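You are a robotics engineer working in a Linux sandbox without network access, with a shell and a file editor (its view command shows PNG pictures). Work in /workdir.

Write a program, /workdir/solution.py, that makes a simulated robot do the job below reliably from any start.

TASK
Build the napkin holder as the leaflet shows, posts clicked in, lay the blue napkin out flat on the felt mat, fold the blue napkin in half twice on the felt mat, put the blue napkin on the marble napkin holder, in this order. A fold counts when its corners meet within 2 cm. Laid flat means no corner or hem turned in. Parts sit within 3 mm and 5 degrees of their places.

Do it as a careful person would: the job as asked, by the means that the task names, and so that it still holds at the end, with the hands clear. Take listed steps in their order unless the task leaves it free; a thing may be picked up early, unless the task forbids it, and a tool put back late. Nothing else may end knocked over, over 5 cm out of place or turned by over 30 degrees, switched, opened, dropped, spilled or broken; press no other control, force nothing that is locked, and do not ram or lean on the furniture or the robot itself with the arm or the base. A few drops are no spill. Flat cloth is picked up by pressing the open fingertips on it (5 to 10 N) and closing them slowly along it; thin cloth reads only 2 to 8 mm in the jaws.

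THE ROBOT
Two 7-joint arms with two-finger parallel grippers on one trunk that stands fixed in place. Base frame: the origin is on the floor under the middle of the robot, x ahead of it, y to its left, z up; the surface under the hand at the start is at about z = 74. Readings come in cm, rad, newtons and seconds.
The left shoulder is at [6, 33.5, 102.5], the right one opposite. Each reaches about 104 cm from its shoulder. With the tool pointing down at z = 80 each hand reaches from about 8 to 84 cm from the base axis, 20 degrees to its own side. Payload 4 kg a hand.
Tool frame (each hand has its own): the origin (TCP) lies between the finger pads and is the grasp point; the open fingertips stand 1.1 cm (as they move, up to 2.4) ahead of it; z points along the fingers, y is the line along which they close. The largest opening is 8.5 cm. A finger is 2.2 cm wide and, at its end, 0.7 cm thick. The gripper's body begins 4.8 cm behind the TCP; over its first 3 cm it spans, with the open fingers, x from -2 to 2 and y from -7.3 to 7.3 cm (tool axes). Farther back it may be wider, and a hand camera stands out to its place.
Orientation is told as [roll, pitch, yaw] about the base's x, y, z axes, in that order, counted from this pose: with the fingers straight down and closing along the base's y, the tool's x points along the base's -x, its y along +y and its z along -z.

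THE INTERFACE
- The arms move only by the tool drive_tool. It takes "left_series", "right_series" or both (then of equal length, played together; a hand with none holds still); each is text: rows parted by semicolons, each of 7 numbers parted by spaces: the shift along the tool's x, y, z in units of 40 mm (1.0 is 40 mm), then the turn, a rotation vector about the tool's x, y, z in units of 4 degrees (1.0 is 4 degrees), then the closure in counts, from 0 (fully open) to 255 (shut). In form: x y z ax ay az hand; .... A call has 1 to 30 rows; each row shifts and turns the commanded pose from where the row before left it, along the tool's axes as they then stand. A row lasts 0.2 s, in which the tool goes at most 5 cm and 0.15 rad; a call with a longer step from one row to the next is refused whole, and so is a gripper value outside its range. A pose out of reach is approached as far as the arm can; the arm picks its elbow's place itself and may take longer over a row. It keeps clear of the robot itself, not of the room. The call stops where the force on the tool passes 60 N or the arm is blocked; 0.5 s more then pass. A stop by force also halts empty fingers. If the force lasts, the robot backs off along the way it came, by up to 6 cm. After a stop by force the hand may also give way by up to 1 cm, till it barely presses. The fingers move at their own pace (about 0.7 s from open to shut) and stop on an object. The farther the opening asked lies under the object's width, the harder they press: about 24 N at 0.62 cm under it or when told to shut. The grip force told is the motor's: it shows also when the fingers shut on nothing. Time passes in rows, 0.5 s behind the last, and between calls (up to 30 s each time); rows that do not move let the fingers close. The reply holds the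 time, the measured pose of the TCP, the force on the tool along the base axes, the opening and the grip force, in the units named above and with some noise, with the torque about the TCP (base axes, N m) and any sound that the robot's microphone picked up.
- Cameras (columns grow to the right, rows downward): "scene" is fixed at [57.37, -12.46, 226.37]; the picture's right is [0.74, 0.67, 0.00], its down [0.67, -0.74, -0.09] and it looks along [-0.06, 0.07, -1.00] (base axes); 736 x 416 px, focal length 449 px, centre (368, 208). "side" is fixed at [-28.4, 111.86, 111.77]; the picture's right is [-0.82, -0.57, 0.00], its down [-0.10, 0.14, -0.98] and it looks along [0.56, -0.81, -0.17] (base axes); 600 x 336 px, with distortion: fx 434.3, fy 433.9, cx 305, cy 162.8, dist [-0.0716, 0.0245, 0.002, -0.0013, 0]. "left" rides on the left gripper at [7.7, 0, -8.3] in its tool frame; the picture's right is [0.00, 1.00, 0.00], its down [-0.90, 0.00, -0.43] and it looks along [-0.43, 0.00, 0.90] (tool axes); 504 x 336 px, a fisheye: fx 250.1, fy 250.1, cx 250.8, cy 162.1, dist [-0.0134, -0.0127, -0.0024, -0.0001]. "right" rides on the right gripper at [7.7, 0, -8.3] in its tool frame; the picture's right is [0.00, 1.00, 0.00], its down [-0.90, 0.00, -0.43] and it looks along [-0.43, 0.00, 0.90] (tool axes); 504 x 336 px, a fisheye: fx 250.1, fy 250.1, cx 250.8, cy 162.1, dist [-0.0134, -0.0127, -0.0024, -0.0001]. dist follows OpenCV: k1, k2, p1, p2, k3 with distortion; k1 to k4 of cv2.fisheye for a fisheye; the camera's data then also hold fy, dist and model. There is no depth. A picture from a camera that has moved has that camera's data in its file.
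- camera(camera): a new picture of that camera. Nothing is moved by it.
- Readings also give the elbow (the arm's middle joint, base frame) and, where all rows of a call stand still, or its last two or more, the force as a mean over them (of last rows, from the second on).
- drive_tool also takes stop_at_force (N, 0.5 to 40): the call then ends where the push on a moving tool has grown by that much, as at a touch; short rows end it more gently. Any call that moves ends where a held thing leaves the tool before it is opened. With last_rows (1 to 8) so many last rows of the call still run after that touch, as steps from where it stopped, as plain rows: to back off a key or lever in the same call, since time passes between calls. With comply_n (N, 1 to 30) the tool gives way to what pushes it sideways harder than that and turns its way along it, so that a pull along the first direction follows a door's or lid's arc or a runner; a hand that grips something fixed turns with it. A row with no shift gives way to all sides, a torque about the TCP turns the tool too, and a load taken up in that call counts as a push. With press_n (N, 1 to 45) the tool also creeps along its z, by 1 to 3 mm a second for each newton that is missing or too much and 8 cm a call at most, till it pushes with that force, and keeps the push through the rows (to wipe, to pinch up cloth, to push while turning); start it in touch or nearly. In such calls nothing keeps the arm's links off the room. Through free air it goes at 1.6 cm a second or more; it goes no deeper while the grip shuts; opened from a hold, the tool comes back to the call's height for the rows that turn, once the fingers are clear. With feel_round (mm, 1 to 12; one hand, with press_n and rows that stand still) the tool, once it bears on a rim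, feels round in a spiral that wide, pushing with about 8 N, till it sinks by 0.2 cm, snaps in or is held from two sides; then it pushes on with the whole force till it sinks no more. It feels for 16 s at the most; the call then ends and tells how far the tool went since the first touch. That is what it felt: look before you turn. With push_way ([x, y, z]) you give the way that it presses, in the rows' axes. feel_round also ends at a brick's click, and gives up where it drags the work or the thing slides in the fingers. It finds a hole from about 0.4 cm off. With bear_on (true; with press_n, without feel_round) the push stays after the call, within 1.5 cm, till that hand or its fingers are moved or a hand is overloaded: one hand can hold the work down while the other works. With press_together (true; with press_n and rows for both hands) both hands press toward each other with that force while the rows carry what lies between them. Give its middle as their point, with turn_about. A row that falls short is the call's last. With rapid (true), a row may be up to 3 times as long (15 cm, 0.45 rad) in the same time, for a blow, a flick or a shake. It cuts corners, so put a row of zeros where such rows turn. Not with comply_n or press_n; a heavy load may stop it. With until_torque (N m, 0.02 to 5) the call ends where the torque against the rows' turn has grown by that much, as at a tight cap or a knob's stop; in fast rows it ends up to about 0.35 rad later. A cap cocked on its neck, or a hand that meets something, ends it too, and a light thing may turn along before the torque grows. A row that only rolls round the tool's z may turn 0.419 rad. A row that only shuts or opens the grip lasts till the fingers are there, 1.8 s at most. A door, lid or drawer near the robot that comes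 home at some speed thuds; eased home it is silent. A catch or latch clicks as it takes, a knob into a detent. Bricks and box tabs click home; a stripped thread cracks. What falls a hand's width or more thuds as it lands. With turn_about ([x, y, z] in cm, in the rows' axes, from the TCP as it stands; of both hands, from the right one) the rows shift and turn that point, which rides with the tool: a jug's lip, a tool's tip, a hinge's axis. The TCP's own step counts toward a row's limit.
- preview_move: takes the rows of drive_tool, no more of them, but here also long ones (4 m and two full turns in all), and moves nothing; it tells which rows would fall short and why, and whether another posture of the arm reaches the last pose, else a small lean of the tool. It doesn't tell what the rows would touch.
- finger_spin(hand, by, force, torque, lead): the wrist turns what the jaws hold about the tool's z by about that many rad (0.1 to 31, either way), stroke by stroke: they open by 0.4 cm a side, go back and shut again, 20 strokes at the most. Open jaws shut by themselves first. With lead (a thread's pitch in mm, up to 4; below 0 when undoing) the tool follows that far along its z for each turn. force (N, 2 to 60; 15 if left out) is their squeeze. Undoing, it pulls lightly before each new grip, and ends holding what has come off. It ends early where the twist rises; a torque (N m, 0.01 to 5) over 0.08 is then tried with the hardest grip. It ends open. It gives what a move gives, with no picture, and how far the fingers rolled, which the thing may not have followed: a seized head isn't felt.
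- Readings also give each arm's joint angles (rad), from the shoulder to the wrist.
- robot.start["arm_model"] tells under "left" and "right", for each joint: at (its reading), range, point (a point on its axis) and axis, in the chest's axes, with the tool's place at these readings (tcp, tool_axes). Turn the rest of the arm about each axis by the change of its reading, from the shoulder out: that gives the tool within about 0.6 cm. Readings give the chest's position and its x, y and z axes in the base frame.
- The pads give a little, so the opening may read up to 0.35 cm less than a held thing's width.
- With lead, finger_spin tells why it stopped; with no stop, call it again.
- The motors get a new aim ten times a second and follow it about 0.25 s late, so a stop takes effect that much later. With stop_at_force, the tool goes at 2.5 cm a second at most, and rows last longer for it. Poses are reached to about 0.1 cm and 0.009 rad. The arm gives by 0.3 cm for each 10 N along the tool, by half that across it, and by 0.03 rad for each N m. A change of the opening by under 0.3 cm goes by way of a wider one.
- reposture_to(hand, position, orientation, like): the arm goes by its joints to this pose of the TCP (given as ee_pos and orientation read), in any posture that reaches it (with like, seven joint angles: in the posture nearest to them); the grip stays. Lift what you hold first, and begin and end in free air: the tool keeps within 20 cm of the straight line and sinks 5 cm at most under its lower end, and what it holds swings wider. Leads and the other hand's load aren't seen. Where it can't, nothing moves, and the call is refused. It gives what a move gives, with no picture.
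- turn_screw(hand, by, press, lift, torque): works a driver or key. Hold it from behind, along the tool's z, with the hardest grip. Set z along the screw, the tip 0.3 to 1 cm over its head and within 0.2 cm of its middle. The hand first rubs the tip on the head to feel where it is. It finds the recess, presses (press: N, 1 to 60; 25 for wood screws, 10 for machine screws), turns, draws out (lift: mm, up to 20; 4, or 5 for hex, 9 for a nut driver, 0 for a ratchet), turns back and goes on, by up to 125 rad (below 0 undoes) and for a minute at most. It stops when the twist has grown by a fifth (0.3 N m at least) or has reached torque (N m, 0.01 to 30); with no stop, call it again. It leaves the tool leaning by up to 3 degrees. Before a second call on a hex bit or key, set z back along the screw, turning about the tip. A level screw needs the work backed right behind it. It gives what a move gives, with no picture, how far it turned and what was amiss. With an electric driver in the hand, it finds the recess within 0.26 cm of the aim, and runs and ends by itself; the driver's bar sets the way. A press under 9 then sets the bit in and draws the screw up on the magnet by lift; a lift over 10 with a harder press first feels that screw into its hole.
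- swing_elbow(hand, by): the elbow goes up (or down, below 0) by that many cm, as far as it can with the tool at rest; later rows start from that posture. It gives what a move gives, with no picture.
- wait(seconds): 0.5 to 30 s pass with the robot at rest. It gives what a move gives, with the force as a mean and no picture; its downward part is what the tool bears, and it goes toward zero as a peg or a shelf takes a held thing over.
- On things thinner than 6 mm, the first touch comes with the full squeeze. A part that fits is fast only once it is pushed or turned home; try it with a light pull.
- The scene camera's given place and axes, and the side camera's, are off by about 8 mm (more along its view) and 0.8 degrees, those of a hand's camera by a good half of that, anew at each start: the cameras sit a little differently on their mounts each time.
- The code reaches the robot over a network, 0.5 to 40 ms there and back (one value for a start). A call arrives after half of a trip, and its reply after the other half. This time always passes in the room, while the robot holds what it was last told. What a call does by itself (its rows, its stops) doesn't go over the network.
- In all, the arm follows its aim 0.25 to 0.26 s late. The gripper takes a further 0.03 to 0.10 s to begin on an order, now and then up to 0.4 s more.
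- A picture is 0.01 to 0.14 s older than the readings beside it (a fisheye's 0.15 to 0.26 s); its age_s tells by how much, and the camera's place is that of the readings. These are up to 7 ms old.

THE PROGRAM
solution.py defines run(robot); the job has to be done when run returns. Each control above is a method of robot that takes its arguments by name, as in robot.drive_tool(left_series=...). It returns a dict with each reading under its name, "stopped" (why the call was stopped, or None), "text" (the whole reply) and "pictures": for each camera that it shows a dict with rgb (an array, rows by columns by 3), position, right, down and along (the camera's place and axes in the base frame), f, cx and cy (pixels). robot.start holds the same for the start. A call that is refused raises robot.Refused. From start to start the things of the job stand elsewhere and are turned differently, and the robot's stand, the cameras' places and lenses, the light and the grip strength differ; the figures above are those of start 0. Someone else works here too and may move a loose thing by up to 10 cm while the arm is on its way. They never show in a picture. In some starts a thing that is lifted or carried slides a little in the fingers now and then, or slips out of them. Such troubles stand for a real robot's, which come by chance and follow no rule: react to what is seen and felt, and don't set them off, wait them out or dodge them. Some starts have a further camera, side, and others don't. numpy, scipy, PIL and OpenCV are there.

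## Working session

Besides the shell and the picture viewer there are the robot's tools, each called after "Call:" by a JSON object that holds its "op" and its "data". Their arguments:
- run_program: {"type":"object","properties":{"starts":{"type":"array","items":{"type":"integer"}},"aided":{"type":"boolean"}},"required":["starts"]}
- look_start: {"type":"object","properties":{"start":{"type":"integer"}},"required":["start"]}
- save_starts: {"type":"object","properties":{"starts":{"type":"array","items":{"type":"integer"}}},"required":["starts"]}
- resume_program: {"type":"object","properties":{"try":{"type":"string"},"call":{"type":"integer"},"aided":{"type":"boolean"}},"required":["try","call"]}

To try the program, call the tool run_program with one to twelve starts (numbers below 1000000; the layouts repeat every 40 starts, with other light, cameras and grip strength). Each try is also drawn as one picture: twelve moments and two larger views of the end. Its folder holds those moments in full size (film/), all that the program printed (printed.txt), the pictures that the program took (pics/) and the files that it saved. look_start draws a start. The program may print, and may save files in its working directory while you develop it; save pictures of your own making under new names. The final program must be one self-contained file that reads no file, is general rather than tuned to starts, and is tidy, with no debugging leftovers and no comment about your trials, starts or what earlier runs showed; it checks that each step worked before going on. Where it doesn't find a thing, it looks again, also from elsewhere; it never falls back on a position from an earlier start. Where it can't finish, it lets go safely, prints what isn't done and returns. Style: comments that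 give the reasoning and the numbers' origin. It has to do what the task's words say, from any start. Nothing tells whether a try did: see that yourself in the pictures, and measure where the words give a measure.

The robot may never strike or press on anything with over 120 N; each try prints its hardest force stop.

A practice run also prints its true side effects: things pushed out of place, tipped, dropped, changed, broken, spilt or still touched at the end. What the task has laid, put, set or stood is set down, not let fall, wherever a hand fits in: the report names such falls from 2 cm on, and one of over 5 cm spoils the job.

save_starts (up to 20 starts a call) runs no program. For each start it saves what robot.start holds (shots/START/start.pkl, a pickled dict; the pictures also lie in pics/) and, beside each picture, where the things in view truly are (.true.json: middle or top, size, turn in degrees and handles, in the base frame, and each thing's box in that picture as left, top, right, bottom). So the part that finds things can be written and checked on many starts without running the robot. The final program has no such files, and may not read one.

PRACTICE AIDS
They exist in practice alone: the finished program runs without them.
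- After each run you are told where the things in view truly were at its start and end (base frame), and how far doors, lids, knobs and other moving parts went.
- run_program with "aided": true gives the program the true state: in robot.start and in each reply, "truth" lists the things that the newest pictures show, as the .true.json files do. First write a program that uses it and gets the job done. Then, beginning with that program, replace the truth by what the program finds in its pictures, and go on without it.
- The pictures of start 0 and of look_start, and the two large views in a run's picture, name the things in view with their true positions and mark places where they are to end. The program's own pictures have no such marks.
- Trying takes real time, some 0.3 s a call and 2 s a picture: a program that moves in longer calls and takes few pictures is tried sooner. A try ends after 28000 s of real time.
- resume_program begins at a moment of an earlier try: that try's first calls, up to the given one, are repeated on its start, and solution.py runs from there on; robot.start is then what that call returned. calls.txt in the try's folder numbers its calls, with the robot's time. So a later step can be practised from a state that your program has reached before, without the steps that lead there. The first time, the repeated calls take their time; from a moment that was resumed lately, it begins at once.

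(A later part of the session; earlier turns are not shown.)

View /workdir/tmp/scenes0.png

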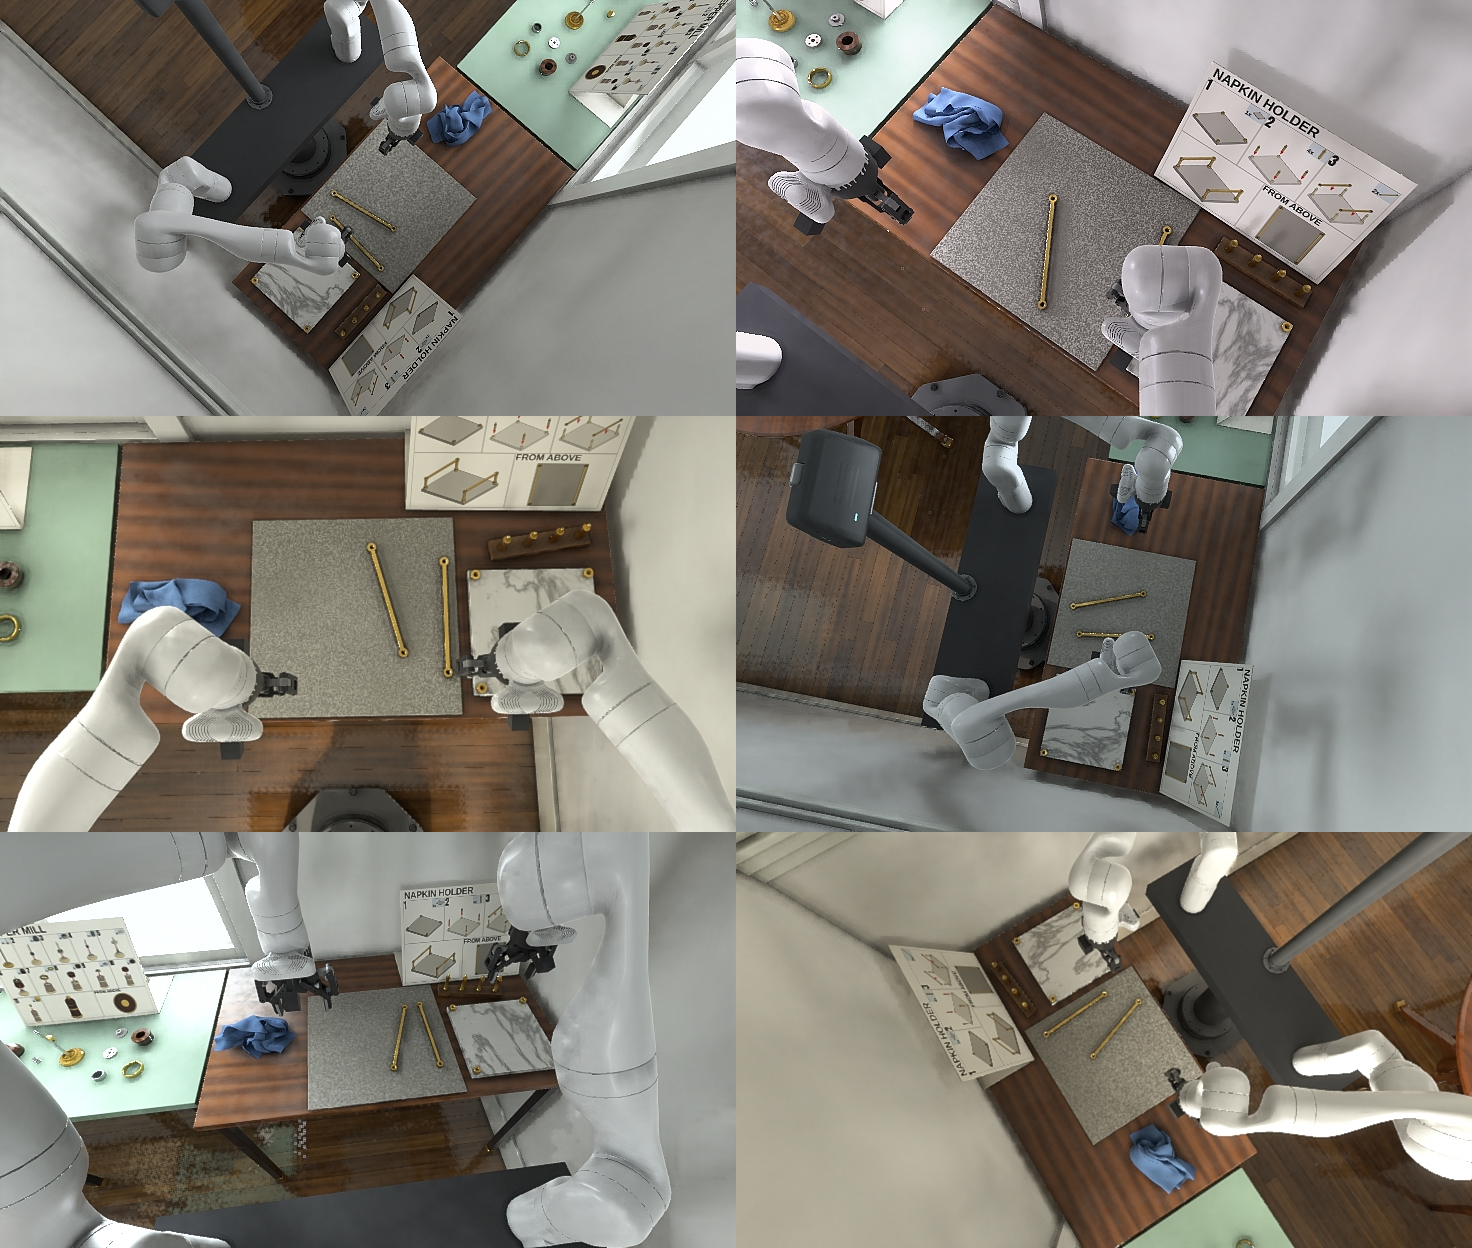

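View /workdir/tmp/scenes6.png

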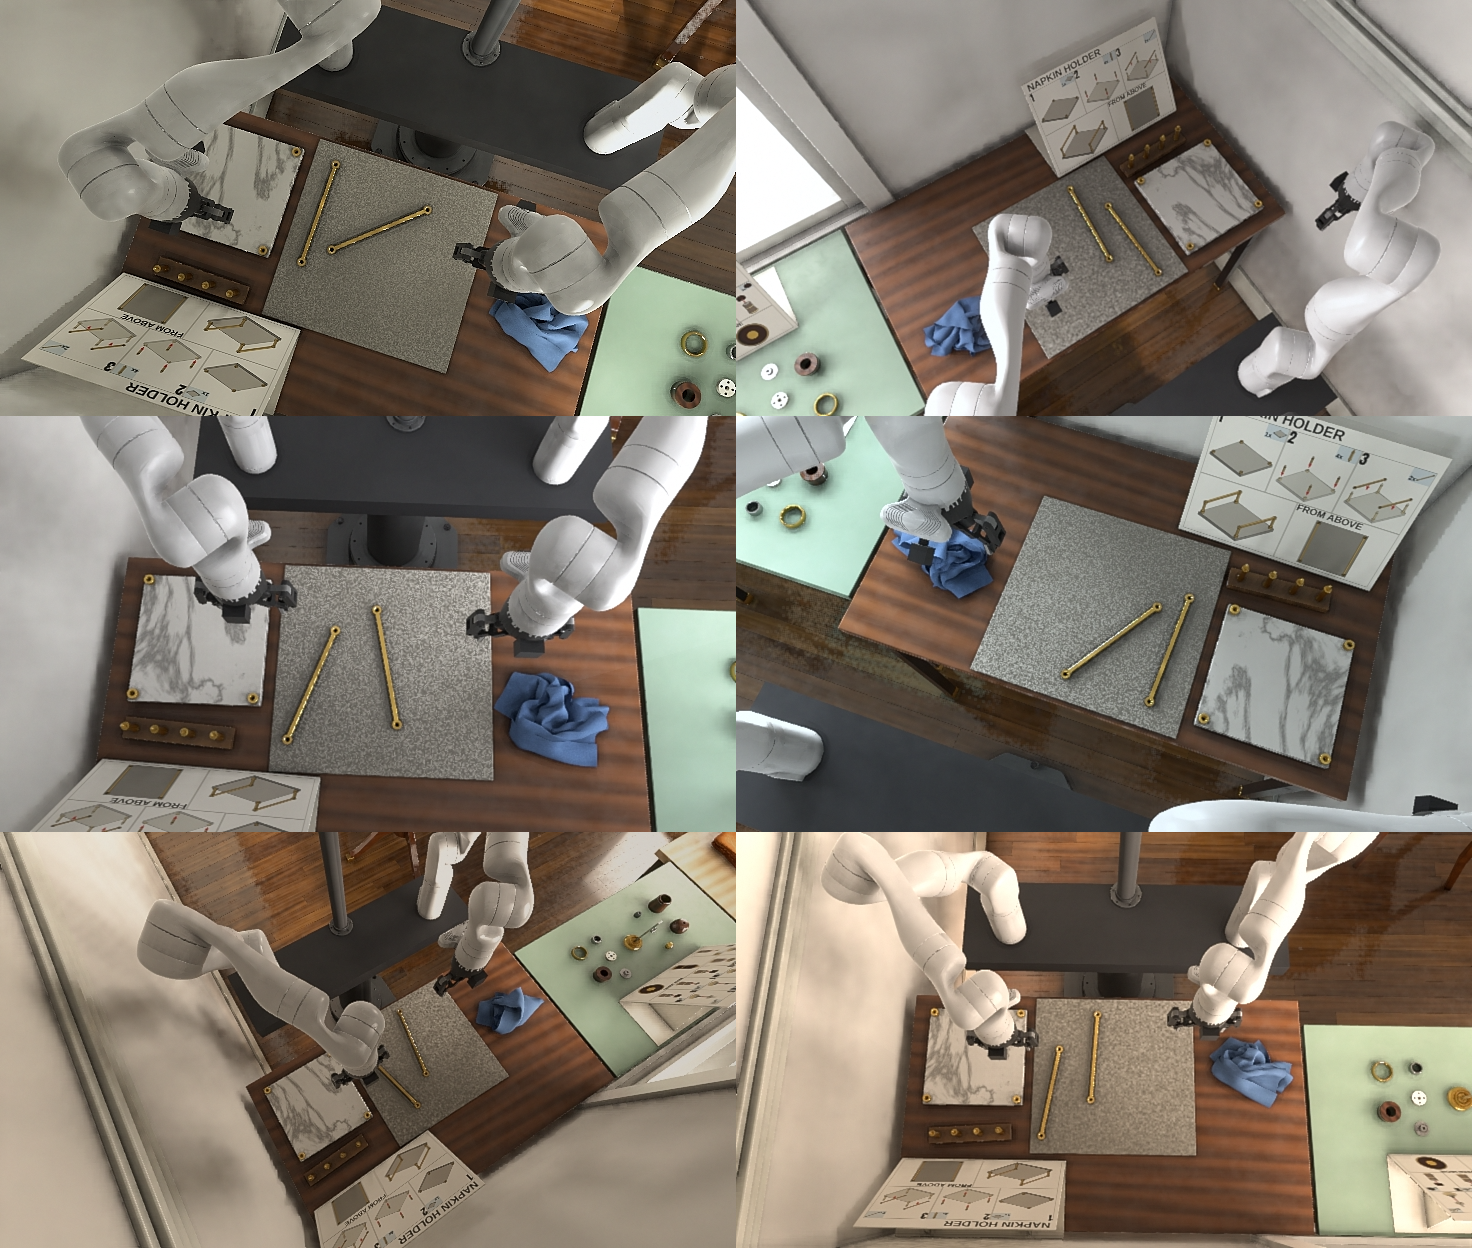

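```bash
cd /workdir; python3 -c "
import pickle,cv2,numpy as np
from PIL import Image
s=pickle.load(open('shots/1/start.pkl','rb'))
im=s['pictures']['scene']['rgb']
src=np.float32([[478,60],[682,181],[590,284],[418,176]]);dst=np.float32([[0,0],[1200,0],[1200,850],[0,850]])
Image.fromarray(cv2.warpPerspective(im,cv2.getPerspectiveTransform(src,dst),(1200,850),flags=cv2.INTER_CUBIC)).save('tmp/leaf.png')
ims=[pickle.load(open(f'shots/{i}/start.pkl','rb'))['pictures'] for i in [0,3,6,11,21,23]]
Image.fromarray(np.vstack([np.hstack([p['right']['rgb'] for p in ims[:3]]),np.hstack([p['right']['rgb'] for p in ims[3:]]),np.hstack([p['left']['rgb'] for p in ims[:3]])])).save('tmp/a.png')
"
```

```text
(no output)
```

View /workdir/tmp/leaf.png

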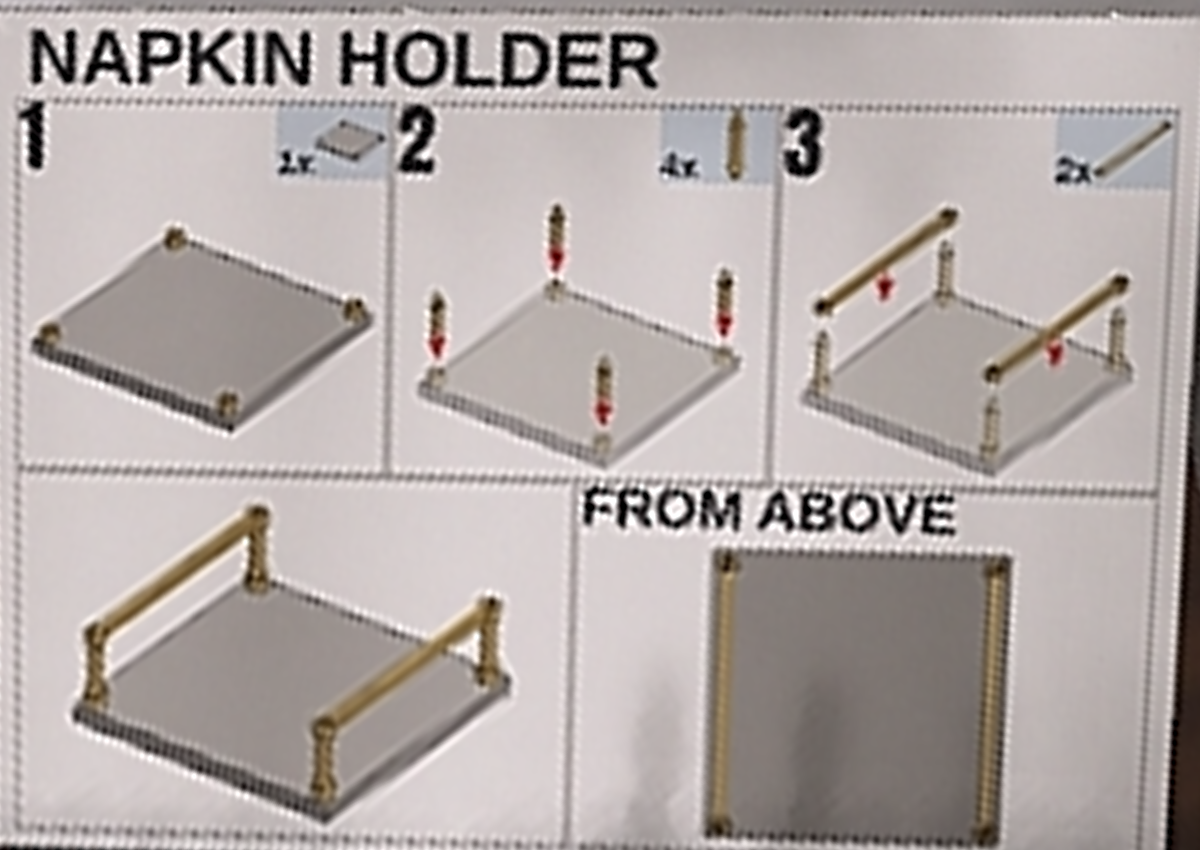

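View /workdir/tmp/a.png

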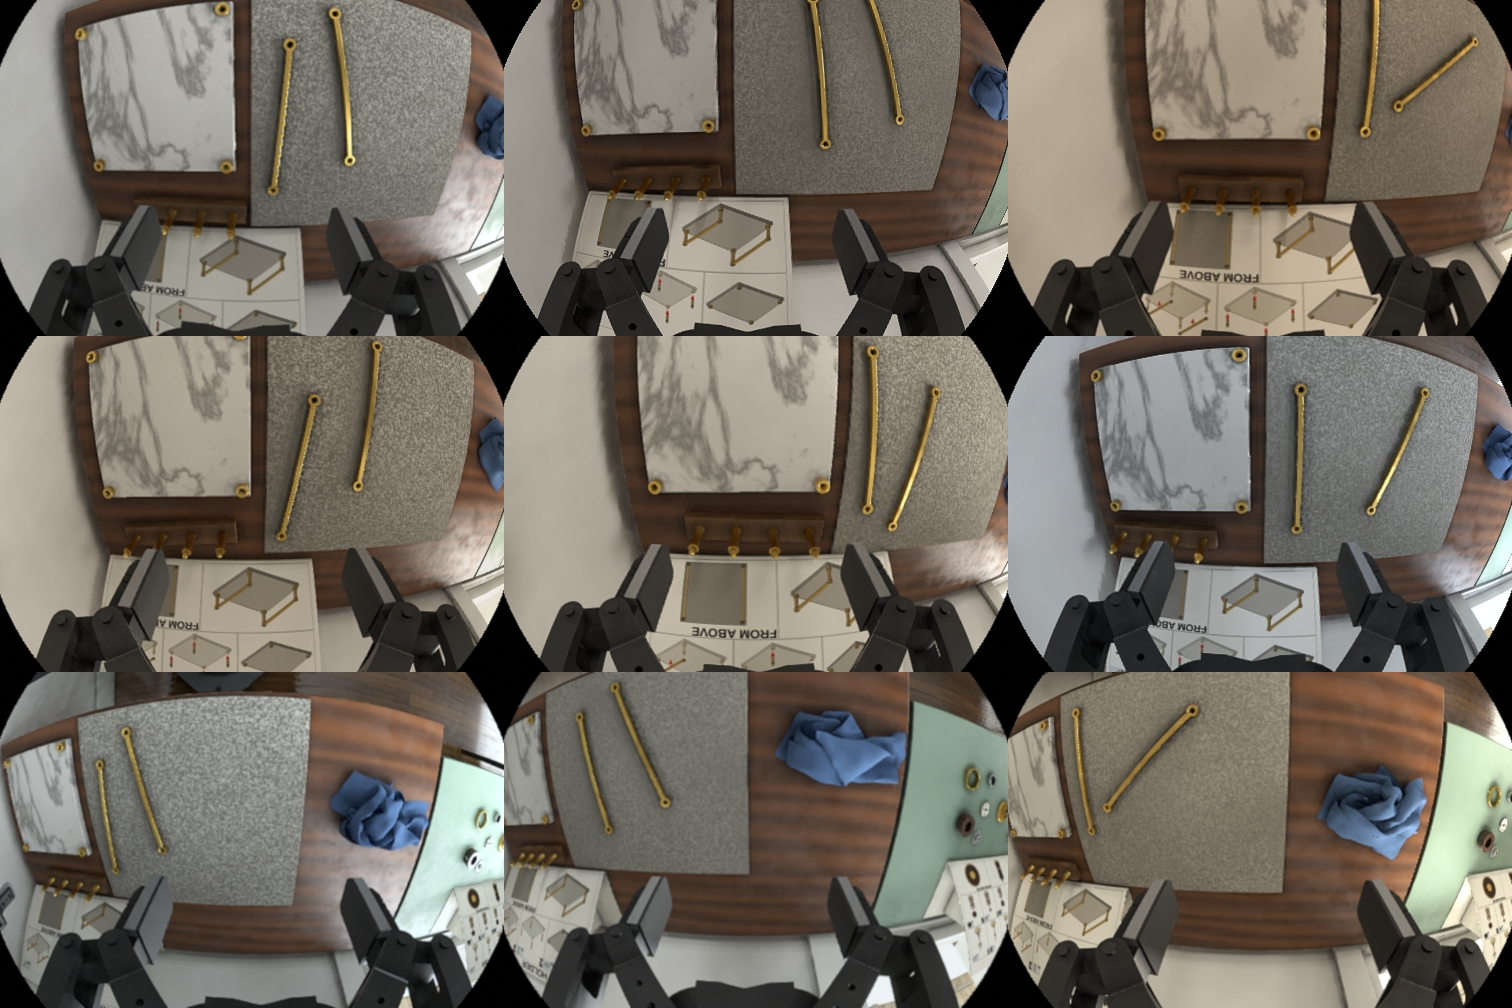

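```bash
mkdir -p /workdir/dev; cd /workdir; cat > dev/base0.py <<'EOF'
import math, time, pickle, json
import numpy as np, cv2
from scipy.spatial.transform import Rotation as Rot
R0 = np.diag([-1.0, 1.0, -1.0])
def ori(roll=0, pitch=0, yaw=0):
    return Rot.from_euler('xyz', [roll, pitch, yaw], degrees=True).as_matrix() @ R0
class B:
    def __init__(s, robot):
        s.r = robot; s.last = robot.start; s.grip = {'left': 0, 'right': 0}; s.log=[]
        for h in s.grip:
            o=s.last[h+'_opening']
            s.grip[h]=0 if o>8.3 else 255
    def pose(s, h):
        return np.array(s.last[h+'_ee_pos']), Rot.from_euler('xyz', s.last[h+'_orientation']).as_matrix() @ R0
    def rows(s, h, path):
        p, R = s.pose(h); out = []
        for q, Q, g in path:
            d = R.T @ (q-p)/4; w = Rot.from_matrix(R.T@Q).as_rotvec(degrees=True)/4
            out.append(' '.join('%.4f' % v for v in (*d, *w)) + ' %d' % g); p, R = q, Q
        return out
    def go(s, goals, step=4.0, turn=0.12, hold=0, **kw):
        n = 1; G={}
        for h, g in goals.items():
            p, R = s.pose(h); q = np.array(g[0], float) if g[0] is not None else p; Q = g[1] if len(g)>1 and g[1] is not None else R
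            if len(g)>2: s.grip[h]=g[2]
            G[h]=(p,R,q,Q)
            n = max(n, math.ceil(np.linalg.norm(q-p)/step), math.ceil(Rot.from_matrix(R.T@Q).magnitude()/turn))
        rows={}
        for h,(p,R,q,Q) in G.items():
            w = Rot.from_matrix(R.T@Q).as_rotvec()
            rows[h]=s.rows(h,[(p+(q-p)*min(1,k/n), R@Rot.from_rotvec(w*min(1,k/n)).as_matrix(), s.grip[h]) for k in range(1,n+1+hold)])
        for i in range(0,n+hold,30):
            t=time.time()
            s.last = s.r.drive_tool(**{h+'_series': ';'.join(r[i:i+30]) for h,r in rows.items()}, **kw)
            s.say(list(goals), time.time()-t)
            if s.last['stopped']: break
        return s.last
    def say(s, hs, dt=0):
        L=s.last
        for h in hs:
            print('t=%.1f (%.1fs)'%(L['clock'],dt), h, L[h+'_ee_pos'], np.round(np.degrees(L[h+'_orientation']),2), 'F',L[h+'_ft_force'],'T',L[h+'_torque'],'o',L[h+'_opening'],L[h+'_grasp_force'],'el',L[h+'_elbow'],L['stopped'], L.get('sound',''))
    def look(s, cam):
        t=time.time()
        r = s.r.camera(camera=cam); print('pic',cam,'%.1fs'%(time.time()-t))
        s.log.append(r)
        return r
    def save(s,name='log.pkl'):
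        pickle.dump(s.log,open(name,'wb'))
EOF
cat dev/base0.py > solution.py; cat >> solution.py <<'EOF'
def run(robot):
    b=B(robot)
    print(robot.start.keys()); print(robot.start['truth'])
    r=b.go({'right':([56,-35,100],ori())})
    print(r.keys()); print(r['text']); print(r['pictures'].keys())
    r=b.look('right'); print(r.keys()); print(r['text'])
    b.go({'right':([61,-23.2,82],ori())}); b.look('right')
    b.go({'right':([63,-30,86],ori())}); b.look('right')
    b.go({'right':([58,-30,84],ori(0,-30,0))}); b.look('right')
    b.go({'right':([63,-30,82],ori(0,-40,0))}); b.look('right')
    b.go({'right':([62,-20,90],ori(0,-30,0))}); b.look('right')
    b.go({'right':([66,-15.7,79],ori())}); b.look('right')
    b.go({'right':([66,-15.7,79],ori(),255)}); b.look('right')
    b.go({'right':([56,-15.7,95],ori(),0),'left':([56,38,95],ori())}); b.look('left')
    b.save()
EOF
```

```text
(no output)
```

Call:
{"op": "run_program", "data": {"starts": [0], "aided": true}}

```text
start 0: the program ran to its end; ended at 16 s after 18 calls; force stops 0; side effects: none; picture: runs/003_start0/film.png
truly, at the start (base frame, cm): brass rail middle [53.5, -14.9, 75.0], turned -4.0 degrees; brass rail middle [48.0, -5.3, 75.0], turned 11.0 degrees; brass post middle [70.0, -22.7, 78.3], turned 89.0 degrees; brass post middle [69.9, -28.2, 78.3], turned 89.0 degrees; brass post middle [69.8, -33.7, 78.3], turned 89.0 degrees; brass post middle [69.7, -39.2, 78.3], turned 89.0 degrees; blue napkin middle [52.0, 38.9, 76.4], its own corners [[44.2, 41.0, 74.7], [50.4, 28.2, 74.6], [50.4, 40.1, 80.2], [48.5, 51.8, 74.1]], 20% lying open; felt mat top [52.8, 2.0, 74.5], turned -90.0 degrees; marble napkin holder top [48.5, -35.0, 75.5], turned -90.0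 degrees; napkin holder middle [48.5, -35.0, 75.4], turned -90.0 degrees; post block middle [69.9, -30.9, 74.8], turned -1.0 degrees; napkin holder leaflet middle [84.1, -31.0, 87.3], turned -90.0 degrees
truly, at the end (base frame, cm): brass rail middle [47.6, -13.2, 75.0], turned -5.0 degrees; brass rail middle [48.0, -5.3, 75.0], turned 11.0 degrees; brass post middle [70.0, -22.7, 78.3], turned 89.0 degrees; brass post middle [69.9, -28.2, 78.3], turned 89.0 degrees; brass post middle [69.8, -33.7, 78.3], turned 89.0 degrees; brass post middle [69.7, -39.2, 78.3], turned 89.0 degrees; blue napkin middle [52.0, 38.9, 76.4], its own corners [[44.2, 41.0, 74.7], [50.4, 28.2, 74.6], [50.4, 40.1, 80.2], [48.5, 51.8, 74.1]], 20% lying open; felt mat top [52.8, 2.0, 74.5], turned -90.0 degrees; marble napkin holder top [48.5, -35.0, 75.5], turned -90.0 degrees; post block middle [69.9, -30.9, 74.8], turned -1.0 degrees; napkin holder middle [48.5, -35.0, 75.4], turned -90.0 degrees; napkin holder leaflet middle [84.1, -31.0, 87.3], turned -90.0 degrees; short barrel middle [62.0, 74.0, 75.4], turned -90.0 degrees; brass band middle [51.0, 74.0, 74.6], turned -90.0 degrees
ion', 'right_ft_force', 'right_torque', 'right_opening', 'right_grasp_force', 'right_joint angles', 'right_elbow', "right joints allow a turn about the tool's z of", 'chest position', 'chest axes', 'truth', 'pictures'])
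clock: 1.6
left_ee_pos: [43.61, 14.56, 107.63]
left_orientation: [0.0, 0.0, 0.0]
left_ft_force: [0.9, -0.3, -0.7]
left_torque: [0.0, -0.02, -0.01]
left_opening: 8.51
left_grasp_force: 0.1
left_joint angles: [-0.005, 0.323, -0.646, 1.442, 0.194, 1.442, 2.501]
left_elbow: [19.01, 33.56, 142.35]
right_ee_pos: [55.96, -34.99, 99.99]
right_orientation: [0.004, 0.0, 0.0]
right_ft_force: [0.5, 0.1, 0.2]
right_torque: [-0.01, 0.01, -0.02]
right_opening: 8.52
right_grasp_force: 0.0
right_joint angles: [-0.527, 0.642, -0.885, 1.339, 0.489, 1.384, 2.796]
right_elbow: [26.87, -46.14, 136.77]
right joints allow a turn about the tool's z of: [6.283, -0.698]
chest position: [-0.0, 0.01, 102.49]
chest axes: [[1.0, 0.0, 0.0], [0.0, 1.0, 0.0], [0.0, 0.0, 1.0]]
dict_keys([])
pic right 1.0s
dict_keys(['stopped', 'text', 'taken', 'truth', 'pictures'])
taken
t=3.3 (1.2s) right [61.01, -23.22, 81.9] [-0.11  0.11  0.  ] F [0.2, 1.1, 0.4] T [-0.04, 0.02, 0.0] o 8.52 0.0 el [39.01, -40.09, 127.54] None 
pic right 0.8s
t=4.4 (0.7s) right [62.99, -30.06, 86.1] [0.17 0.   0.  ] F [0.0, 0.3, -0.8] T [-0.02, 0.0, -0.01] o 8.52 0.1 el [37.31, -43.93, 128.48] None 
pic right 0.8s
t=6.9 (2.8s) right [58.0, -29.94, 84.02] [ -0.29 -30.02   0.29] F [0.1, -0.1, 0.3] T [0.02, 0.03, 0.0] o 8.52 0.0 el [28.12, -35.64, 138.35] None 
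pic right 1.3s
t=8.2 (0.8s) right [63.06, -30.04, 82.02] [  0.   -40.11  -0.23] F [-0.1, 0.2, 0.2] T [-0.02, -0.01, -0.01] o 8.52 0.0 el [33.77, -44.6, 131.9] None 
pic right 0.7s
t=10.0 (1.2s) right [61.86, -20.09, 89.94] [  0.11 -29.97   0.11] F [0.8, 0.3, -0.4] T [0.01, 0.03, 0.0] o 8.52 0.0 el [29.98, -37.78, 136.66] None 
pic right 0.8s
t=11.6 (1.0s) right [66.14, -15.64, 79.03] [ 0.   -0.11  0.  ] F [-0.4, 0.7, 0.1] T [0.02, -0.07, -0.01] o 8.52 0.0 el [44.03, -35.82, 120.43] None 
pic right 0.8s
t=12.8 (0.7s) right [65.89, -15.7, 79.0] [ 0.    0.11 -0.23] F [0.7, 0.8, -0.1] T [-0.01, 0.0, 0.0] o 0.01 17.3 el [43.93, -35.59, 120.54] None 
pic right 0.8s
t=15.7 (1.5s) right [55.99, -15.63, 95.01] [-0.29  0.    0.29] F [-0.1, -0.6, 0.5] T [0.02, -0.01, 0.01] o 8.52 0.0 el [35.29, -38.44, 132.23] None 
t=15.7 (1.5s) left [55.95, 37.88, 94.95] [0. 0. 0.] F [0.5, 0.0, -0.6] T [-0.03, 0.01, 0.02] o 8.51 0.0 el [27.06, 42.72, 137.52] None 
pic left 0.9s
```

```bash
cd /workdir; ls runs/003_start0 runs/003_start0/*/; cat runs/003_start0/calls.txt | cut -c1-200 | head -8; head -c 600 runs/003_start0/printed.txt; cat > dev/mont.py <<'EOF'
import sys,glob,numpy as np,cv2
from PIL import Image
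def mont(files,out,cols=3,scale=1.0,label=True):
    ims=[]
    for f in files:
        im=np.array(Image.open(f).convert('RGB')) if isinstance(f,str) else f.copy()
        if scale!=1: im=cv2.resize(im,None,fx=scale,fy=scale,interpolation=cv2.INTER_CUBIC if scale>1 else cv2.INTER_AREA)
        if label and isinstance(f,str): cv2.putText(im,f.split('/')[-1][:-4],(4,14),0,0.5,(255,255,0),1)
        ims.append(im)
    H=max(i.shape[0] for i in ims);W=max(i.shape[1] for i in ims)
    rows=-(-len(ims)//cols)
    M=np.zeros((H*rows,W*cols,3),np.uint8)
    for k,im in enumerate(ims):
        M[k//cols*H:k//cols*H+im.shape[0],k%cols*W:k%cols*W+im.shape[1]]=im
    Image.fromarray(M).save(out)
if __name__=='__main__':
    mont(sys.argv[4:],sys.argv[1],int(sys.argv[2]),float(sys.argv[3]))
EOF
python3 dev/mont.py tmp/a.png 3 1 $(ls runs/003_start0/pics/*.png | tail -9)
```

```text
runs/003_start0:
calls.txt
film
film.png
log.pkl
pics
printed.txt
solution.py

runs/003_start0/film/:
00_0s.png
01_0s.png
02_7s.png
03_7s.png
04_7s.png
05_7s.png
06_13s.png
07_13s.png
08_13s.png
09_13s.png
10_16s.png
11_16s.png

runs/003_start0/pics/:
000_left.json
000_left.png
000_right.json
000_right.png
000_scene.json
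000_scene.png
000_side.json
000_side.png
002_right.json
002_right.png
004_right.json
004_right.png
006_right.json
006_right.png
009_right.json
009_right.png
011_right.json
011_right.png
013_right.json
013_right.png
015_right.json
015_right.png
018_right.json
018_right.png
020_left.json
020_left.png
1 1.6 s drive_tool
2 1.6 s camera
3 3.3 s drive_tool
4 3.3 s camera
5 4.4 s drive_tool
6 4.4 s camera
7 6.9 s drive_tool
8 6.9 s camera
dict_keys(['stopped', 'text', 'clock', 'left_ee_pos', 'left_orientation', 'left_ft_force', 'left_torque', 'left_opening', 'left_grasp_force', 'left_joint angles', 'left_elbow', 'right_ee_pos', 'right_orientation', 'right_ft_force', 'right_torque', 'right_opening', 'right_grasp_force', 'right_joint angles', 'right_elbow', 'chest position', 'chest axes', 'truth', 'pictures', 'arm_model'])
[{'name': 'brass rail', 'centre': [53.5, -14.9, 75.0], 'size': [25.2, 1.7, 1.0], 'yaw': -4.0, 'tilt': 0, 'foot_top_z': [74.5, 75.5]}, {'name': 'brass rail', 'centre': [48.0, -5.3, 75.0], 'size': [25.2, 1.7, 1.0
```

View /workdir/tmp/a.png

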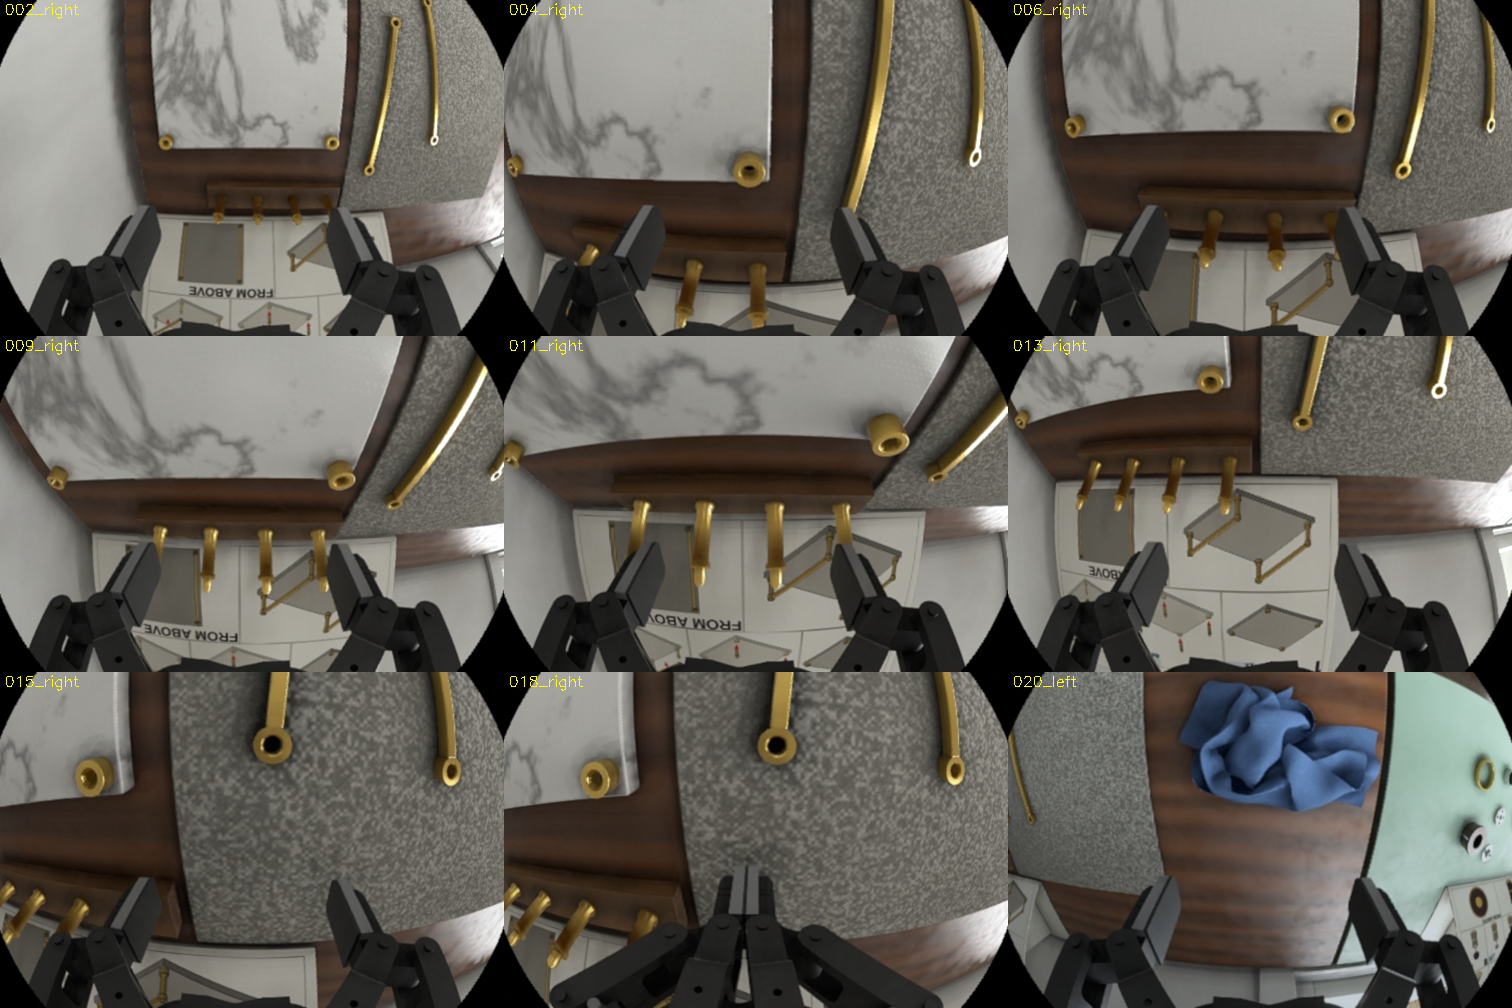

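```bash
cd /workdir; python3 -c "
import sys;sys.path.insert(0,'dev')
from mont import *
P='runs/003_start0/pics/'
L=lambda n:np.array(Image.open(P+n+'.png').convert('RGB'))
a=L('011_right')[140:270,170:300];b=L('004_right')[140:205,212:277];c=L('015_right')[40:105,240:305];d=L('011_right')[70:135,350:415]
f=lambda x:cv2.resize(x,(520,520),interpolation=cv2.INTER_CUBIC)
mont([f(a),f(b),f(c),f(d)],'tmp/a.png',2)
"; cat runs/003_start0/pics/011_right.json runs/003_start0/pics/015_right.json
```

```text
{"position": [51.82, -30.16, 83.27], "right": [0.002, 1.0, 0.0016], "down": [0.4145, -0.0022, 0.91], "along": [0.91, -0.0012, -0.4145], "f": 250.1, "cx": 250.8, "cy": 162.1, "fy": 250.1, "dist": [-0.0134, -0.0127, -0.0024, -0.0001], "model": "fisheye", "age_s": 0.193}{"position": [58.46, -15.8, 87.25], "right": [-0.0008, 1.0, 0.0016], "down": [0.9031, -0.0, 0.4295], "along": [0.4295, 0.0018, -0.9031], "f": 250.1, "cx": 250.8, "cy": 162.1, "fy": 250.1, "dist": [-0.0134, -0.0127, -0.0024, -0.0001], "model": "fisheye", "age_s": 0.2}
```

View /workdir/tmp/a.png

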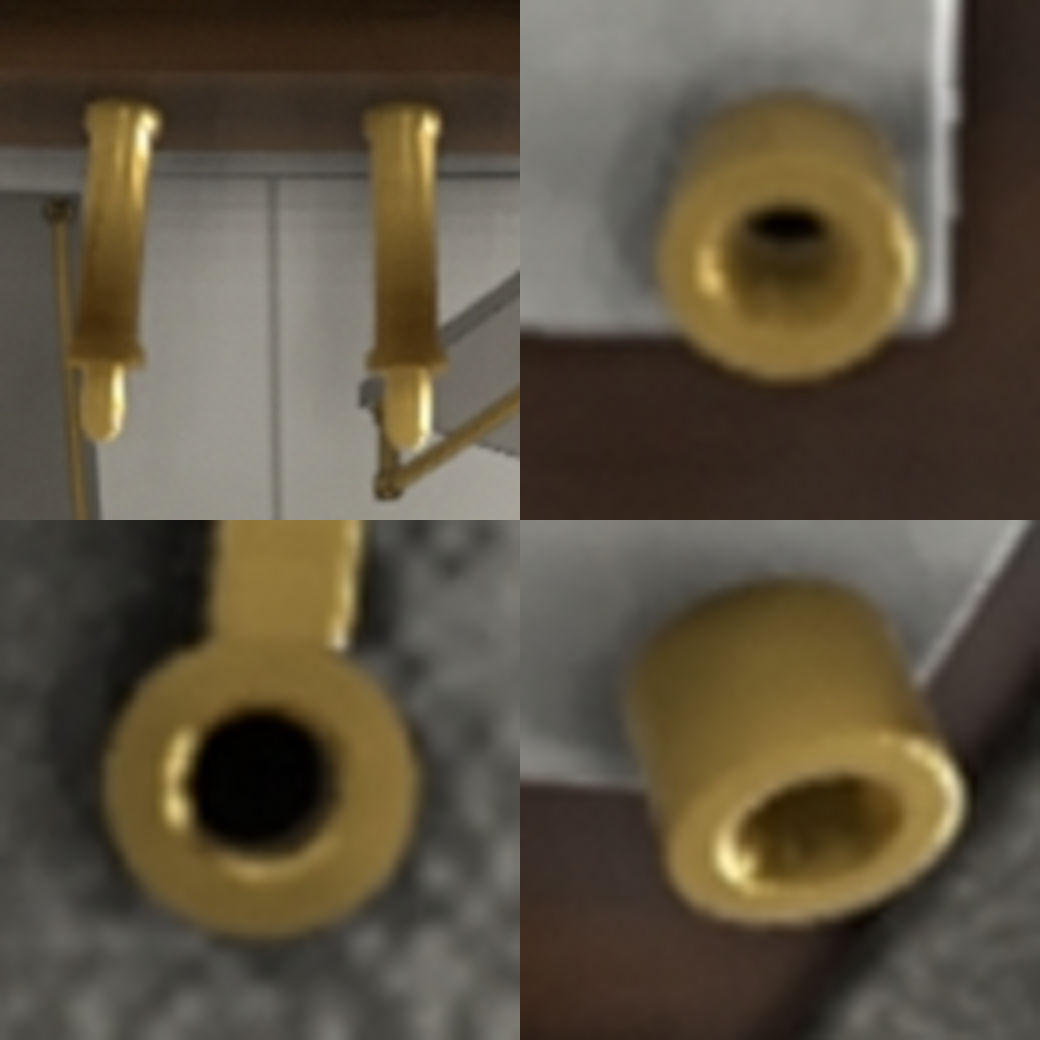

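```bash
cd /workdir; cat dev/base0.py > solution.py; cat >> solution.py <<'EOF'
def nap(r):
    for t in r.get('truth',[]):
        if t['name']=='blue napkin': print('   NAP',t)
def run(robot):
    b=B(robot)
    b.go({'left':([48.5,50.5,86],ori(0,0,0),120)}); nap(b.look('left'))
    b.go({'left':([48.5,50.0,75.0],ori(0,0,0),120)},stop_at_force=5); nap(b.look('left'))
    for g in (150,180,210,255):
        b.go({'left':(None,None,g)},hold=2,press_n=7)
    nap(b.look('left'))
    b.go({'left':([48.5,45,100],ori(0,0,0))},step=2.5); nap(b.look('left'))
    b.go({'left':([55,25,135],ori(0,0,0)),'right':([50,-15,105],ori(70,0,0)@ori(0,0,0).T@ori(0,0,-90))},step=2.5); 
    nap(b.look('left')); nap(b.look('right')); nap(b.look('side')); nap(b.look('scene'))
    b.last=robot.wait(seconds=2)
    nap(b.look('right')); nap(b.look('side'))
    b.go({'left':([55,25,135],ori(0,0,60))}); 
    nap(b.look('right')); nap(b.look('side'))
    b.save()
EOF
```

```text
(no output)
```

Call:
{"op": "run_program", "data": {"starts": [0], "aided": true}}

```text
start 0: the program ran to its end; ended at 30 s after 22 calls; force stops 0; side effects: nh napkin is still touched; picture: runs/004_start0/film.png
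truly, at the start (base frame, cm): brass rail middle [53.5, -14.9, 75.0], turned -4.0 degrees; brass rail middle [48.0, -5.3, 75.0], turned 11.0 degrees; brass post middle [70.0, -22.7, 78.3], turned 89.0 degrees; brass post middle [69.9, -28.2, 78.3], turned 89.0 degrees; brass post middle [69.8, -33.7, 78.3], turned 89.0 degrees; brass post middle [69.7, -39.2, 78.3], turned 89.0 degrees; blue napkin middle [52.0, 38.9, 76.4], its own corners [[44.2, 41.0, 74.7], [50.4, 28.2, 74.6], [50.4, 40.1, 80.2], [48.5, 51.8, 74.1]], 20% lying open; felt mat top [52.8, 2.0, 74.5], turned -90.0 degrees; marble napkin holder top [48.5, -35.0, 75.5], turned -90.0 degrees; napkin holder middle [48.5, -35.0, 75.4], turned -90.0 degrees; post block middle [69.9, -30.9, 74.8], turned -1.0 degrees; napkin holder leaflet middle [84.1, -31.0, 87.3], turned -90.0 degrees
truly, at the end (base frame, cm): brass rail middle [53.5, -14.9, 75.0], turned -4.0 degrees; brass rail middle [48.0, -5.3, 75.0], turned 11.0 degrees; brass post middle [70.0, -22.7, 78.3], turned 89.0 degrees; brass post middle [69.9, -28.2, 78.3], turned 89.0 degrees; brass post middle [69.8, -33.7, 78.3], turned 89.0 degrees; brass post middle [69.7, -39.2, 78.3], turned 89.0 degrees; blue napkin middle [54.7, 31.8, 97.1], its own corners [[51.7, 38.3, 88.7], [59.4, 27.0, 74.7], [50.7, 41.3, 90.3], [52.9, 31.7, 121.1]], 14% lying open; felt mat top [52.8, 2.0, 74.5], turned -90.0 degrees; marble napkin holder top [48.5, -35.0, 75.5], turned -90.0 degrees; napkin holder middle [48.5, -35.0, 75.4], turned -90.0 degrees; post block middle [69.9, -30.9, 74.8], turned -1.0 degrees; napkin holder leaflet middle [84.1, -31.0, 87.3], turned -90.0 degrees
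, 32.5, 93.7], 'corners': [[45.5, 30.3, 82.0], [50.8, 23.8, 76.5], [63.4, 36.8, 87.2], [53.0, 41.7, 86.4]], 'top_z': 118.9, 'own_corners': [[53.9, 38.5, 84.9], [57.7, 25.8, 74.2], [53.0, 41.7, 86.4], [52.3, 33.6, 117.6]], 'lies_open': 0.14}
pic right 1.6s
   NAP {'name': 'blue napkin', 'centre': [54.4, 32.4, 93.7], 'corners': [[45.6, 30.4, 82.0], [50.9, 23.8, 76.5], [63.5, 36.7, 87.2], [53.2, 41.7, 86.4]], 'top_z': 118.9, 'own_corners': [[54.1, 38.5, 84.9], [57.7, 25.8, 74.2], [53.2, 41.7, 86.4], [52.3, 33.6, 117.6]], 'lies_open': 0.14}
pic side 0.6s
   NAP {'name': 'blue napkin', 'centre': [54.5, 32.4, 93.7], 'corners': [[45.7, 30.5, 82.0], [50.8, 23.8, 76.5], [63.6, 36.6, 87.2], [53.3, 41.8, 86.4]], 'top_z': 118.9, 'own_corners': [[54.2, 38.5, 84.9], [57.7, 25.8, 74.2], [53.3, 41.8, 86.4], [52.3, 33.6, 117.6]], 'lies_open': 0.14}
pic scene 0.6s
   NAP {'name': 'blue napkin', 'centre': [54.5, 32.4, 93.7], 'corners': [[45.8, 30.6, 81.9], [50.8, 23.8, 76.4], [63.7, 36.4, 87.2], [53.5, 41.8, 86.4]], 'top_z': 118.9, 'own_corners': [[54.2, 38.5, 84.9], [57.7, 25.8, 74.2], [53.5, 41.8, 86.4], [52.3, 33.6, 117.6]], 'lies_open': 0.14}
pic right 1.0s
   NAP {'name': 'blue napkin', 'centre': [54.0, 33.0, 93.7], 'corners': [[45.1, 31.9, 82.0], [57.6, 25.7, 74.2], [63.0, 37.3, 87.1], [52.5, 42.6, 86.7]], 'top_z': 118.9, 'own_corners': [[53.0, 39.6, 85.1], [57.6, 25.7, 74.2], [52.5, 42.6, 86.7], [52.3, 33.6, 117.6]], 'lies_open': 0.14}
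pic side 0.6s
   NAP {'name': 'blue napkin', 'centre': [54.0, 33.0, 93.7], 'corners': [[45.1, 31.9, 82.1], [57.6, 25.7, 74.2], [63.0, 37.4, 87.1], [52.5, 42.6, 86.7]], 'top_z': 118.9, 'own_corners': [[53.0, 39.6, 85.1], [57.6, 25.7, 74.2], [52.5, 42.6, 86.7], [52.3, 33.6, 117.6]], 'lies_open': 0.14}
t=30.1 (4.8s) left [52.86, 31.68, 123.56] [ 0.29  0.   14.21] F [-0.6, 0.0, -1.3] T [-0.02, -0.02, 0.02] o 0.24 3.0 el [25.18, 34.53, 140.08] None 
pic right 1.4s
   NAP {'name': 'blue napkin', 'centre': [54.8, 31.8, 97.1], 'corners': [[46.1, 29.7, 86.1], [54.3, 23.5, 78.7], [62.1, 38.2, 90.6], [50.8, 41.2, 90.3]], 'top_z': 122.4, 'own_corners': [[51.8, 38.3, 88.7], [59.4, 27.0, 74.7], [50.8, 41.2, 90.3], [52.9, 31.7, 121.1]], 'lies_open': 0.14}
pic side 0.6s
   NAP {'name': 'blue napkin', 'centre': [54.7, 31.8, 97.1], 'corners': [[46.1, 29.7, 86.1], [54.3, 23.5, 78.7], [62.0, 38.3, 90.6], [50.7, 41.3, 90.3]], 'top_z': 122.4, 'own_corners': [[51.8, 38.3, 88.7], [59.4, 27.0, 74.7], [50.7, 41.3, 90.3], [52.9, 31.7, 121.1]], 'lies_open': 0.14}
```

```bash
cd /workdir; grep -v NAP runs/004_start0/printed.txt | cut -c1-220;  python3 dev/mont.py tmp/a.png 3 1 $(ls runs/004_start0/pics/*.png | tail -12| head -9)
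```

```text
t=3.5 (1.9s) left [48.46, 50.48, 86.0] [0. 0. 0.] F [0.2, -0.6, -0.2] T [-0.02, 0.03, -0.01] o 4.52 0.0 el [22.42, 57.16, 133.05] None 
pic left 1.1s
t=8.3 (3.3s) left [48.47, 50.02, 76.3] [-0.11  0.    0.  ] F [-0.2, 0.9, 2.1] T [-0.03, -0.01, 0.01] o 4.52 0.1 el [26.81, 58.76, 128.21] stopped in row 3 (left hand): the force on the tool changed by as much as was aske
pic left 1.1s
t=10.1 (3.1s) left [48.54, 49.96, 76.42] [-0.52 -0.23 -0.23] F [-1.7, -1.6, 6.8] T [-0.15, 0.01, -0.02] o 3.35 1.4 el [26.32, 58.89, 128.5] None 
t=11.4 (2.3s) left [48.53, 49.95, 76.5] [-0.17  0.11 -0.29] F [0.0, -1.8, 6.0] T [-0.14, -0.01, -0.01] o 2.23 1.1 el [26.84, 58.76, 128.5] None 
t=12.7 (2.2s) left [48.55, 49.95, 76.53] [-0.4  -0.11  0.17] F [0.6, -1.8, 6.8] T [-0.12, -0.01, 0.02] o 1.3 1.2 el [26.64, 58.72, 128.49] None 
t=18.6 (11.1s) left [48.52, 50.11, 76.52] [-0.06 -0.23  0.11] F [-0.2, 0.1, 7.4] T [-0.09, 0.01, -0.03] o 0.32 5.7 el [26.64, 58.72, 128.49] None 
pic left 1.1s
t=21.2 (6.9s) left [48.48, 44.86, 99.63] [0.23 0.11 0.11] F [0.0, 0.2, 0.2] T [0.0, -0.03, 0.03] o 0.24 2.6 el [18.89, 51.65, 138.05] None 
pic left 0.8s
t=24.7 (7.3s) left [52.23, 33.56, 120.02] [-0.17  0.17  0.23] F [0.4, -0.4, 0.2] T [-0.01, -0.02, -0.02] o 0.24 2.4 el [25.12, 43.13, 138.78] stopped in row 11 (right hand): the arm was blocked (upper arm on something ou
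t=24.7 (7.3s) right [49.73, -15.68, 104.36] [ 18.62  38.62 -38.39] F [0.4, 0.5, -0.1] T [-0.01, 0.01, 0.03] o 8.52 0.1 el [29.46, -45.83, 134.93] stopped in row 11 (right hand): the arm was blocked (upper arm on somethin
pic left 1.2s
pic right 1.6s
pic side 0.6s
pic scene 0.6s
pic right 1.0s
pic side 0.6s
t=30.1 (4.8s) left [52.86, 31.68, 123.56] [ 0.29  0.   14.21] F [-0.6, 0.0, -1.3] T [-0.02, -0.02, 0.02] o 0.24 3.0 el [25.18, 34.53, 140.08] None 
pic right 1.4s
pic side 0.6s
```

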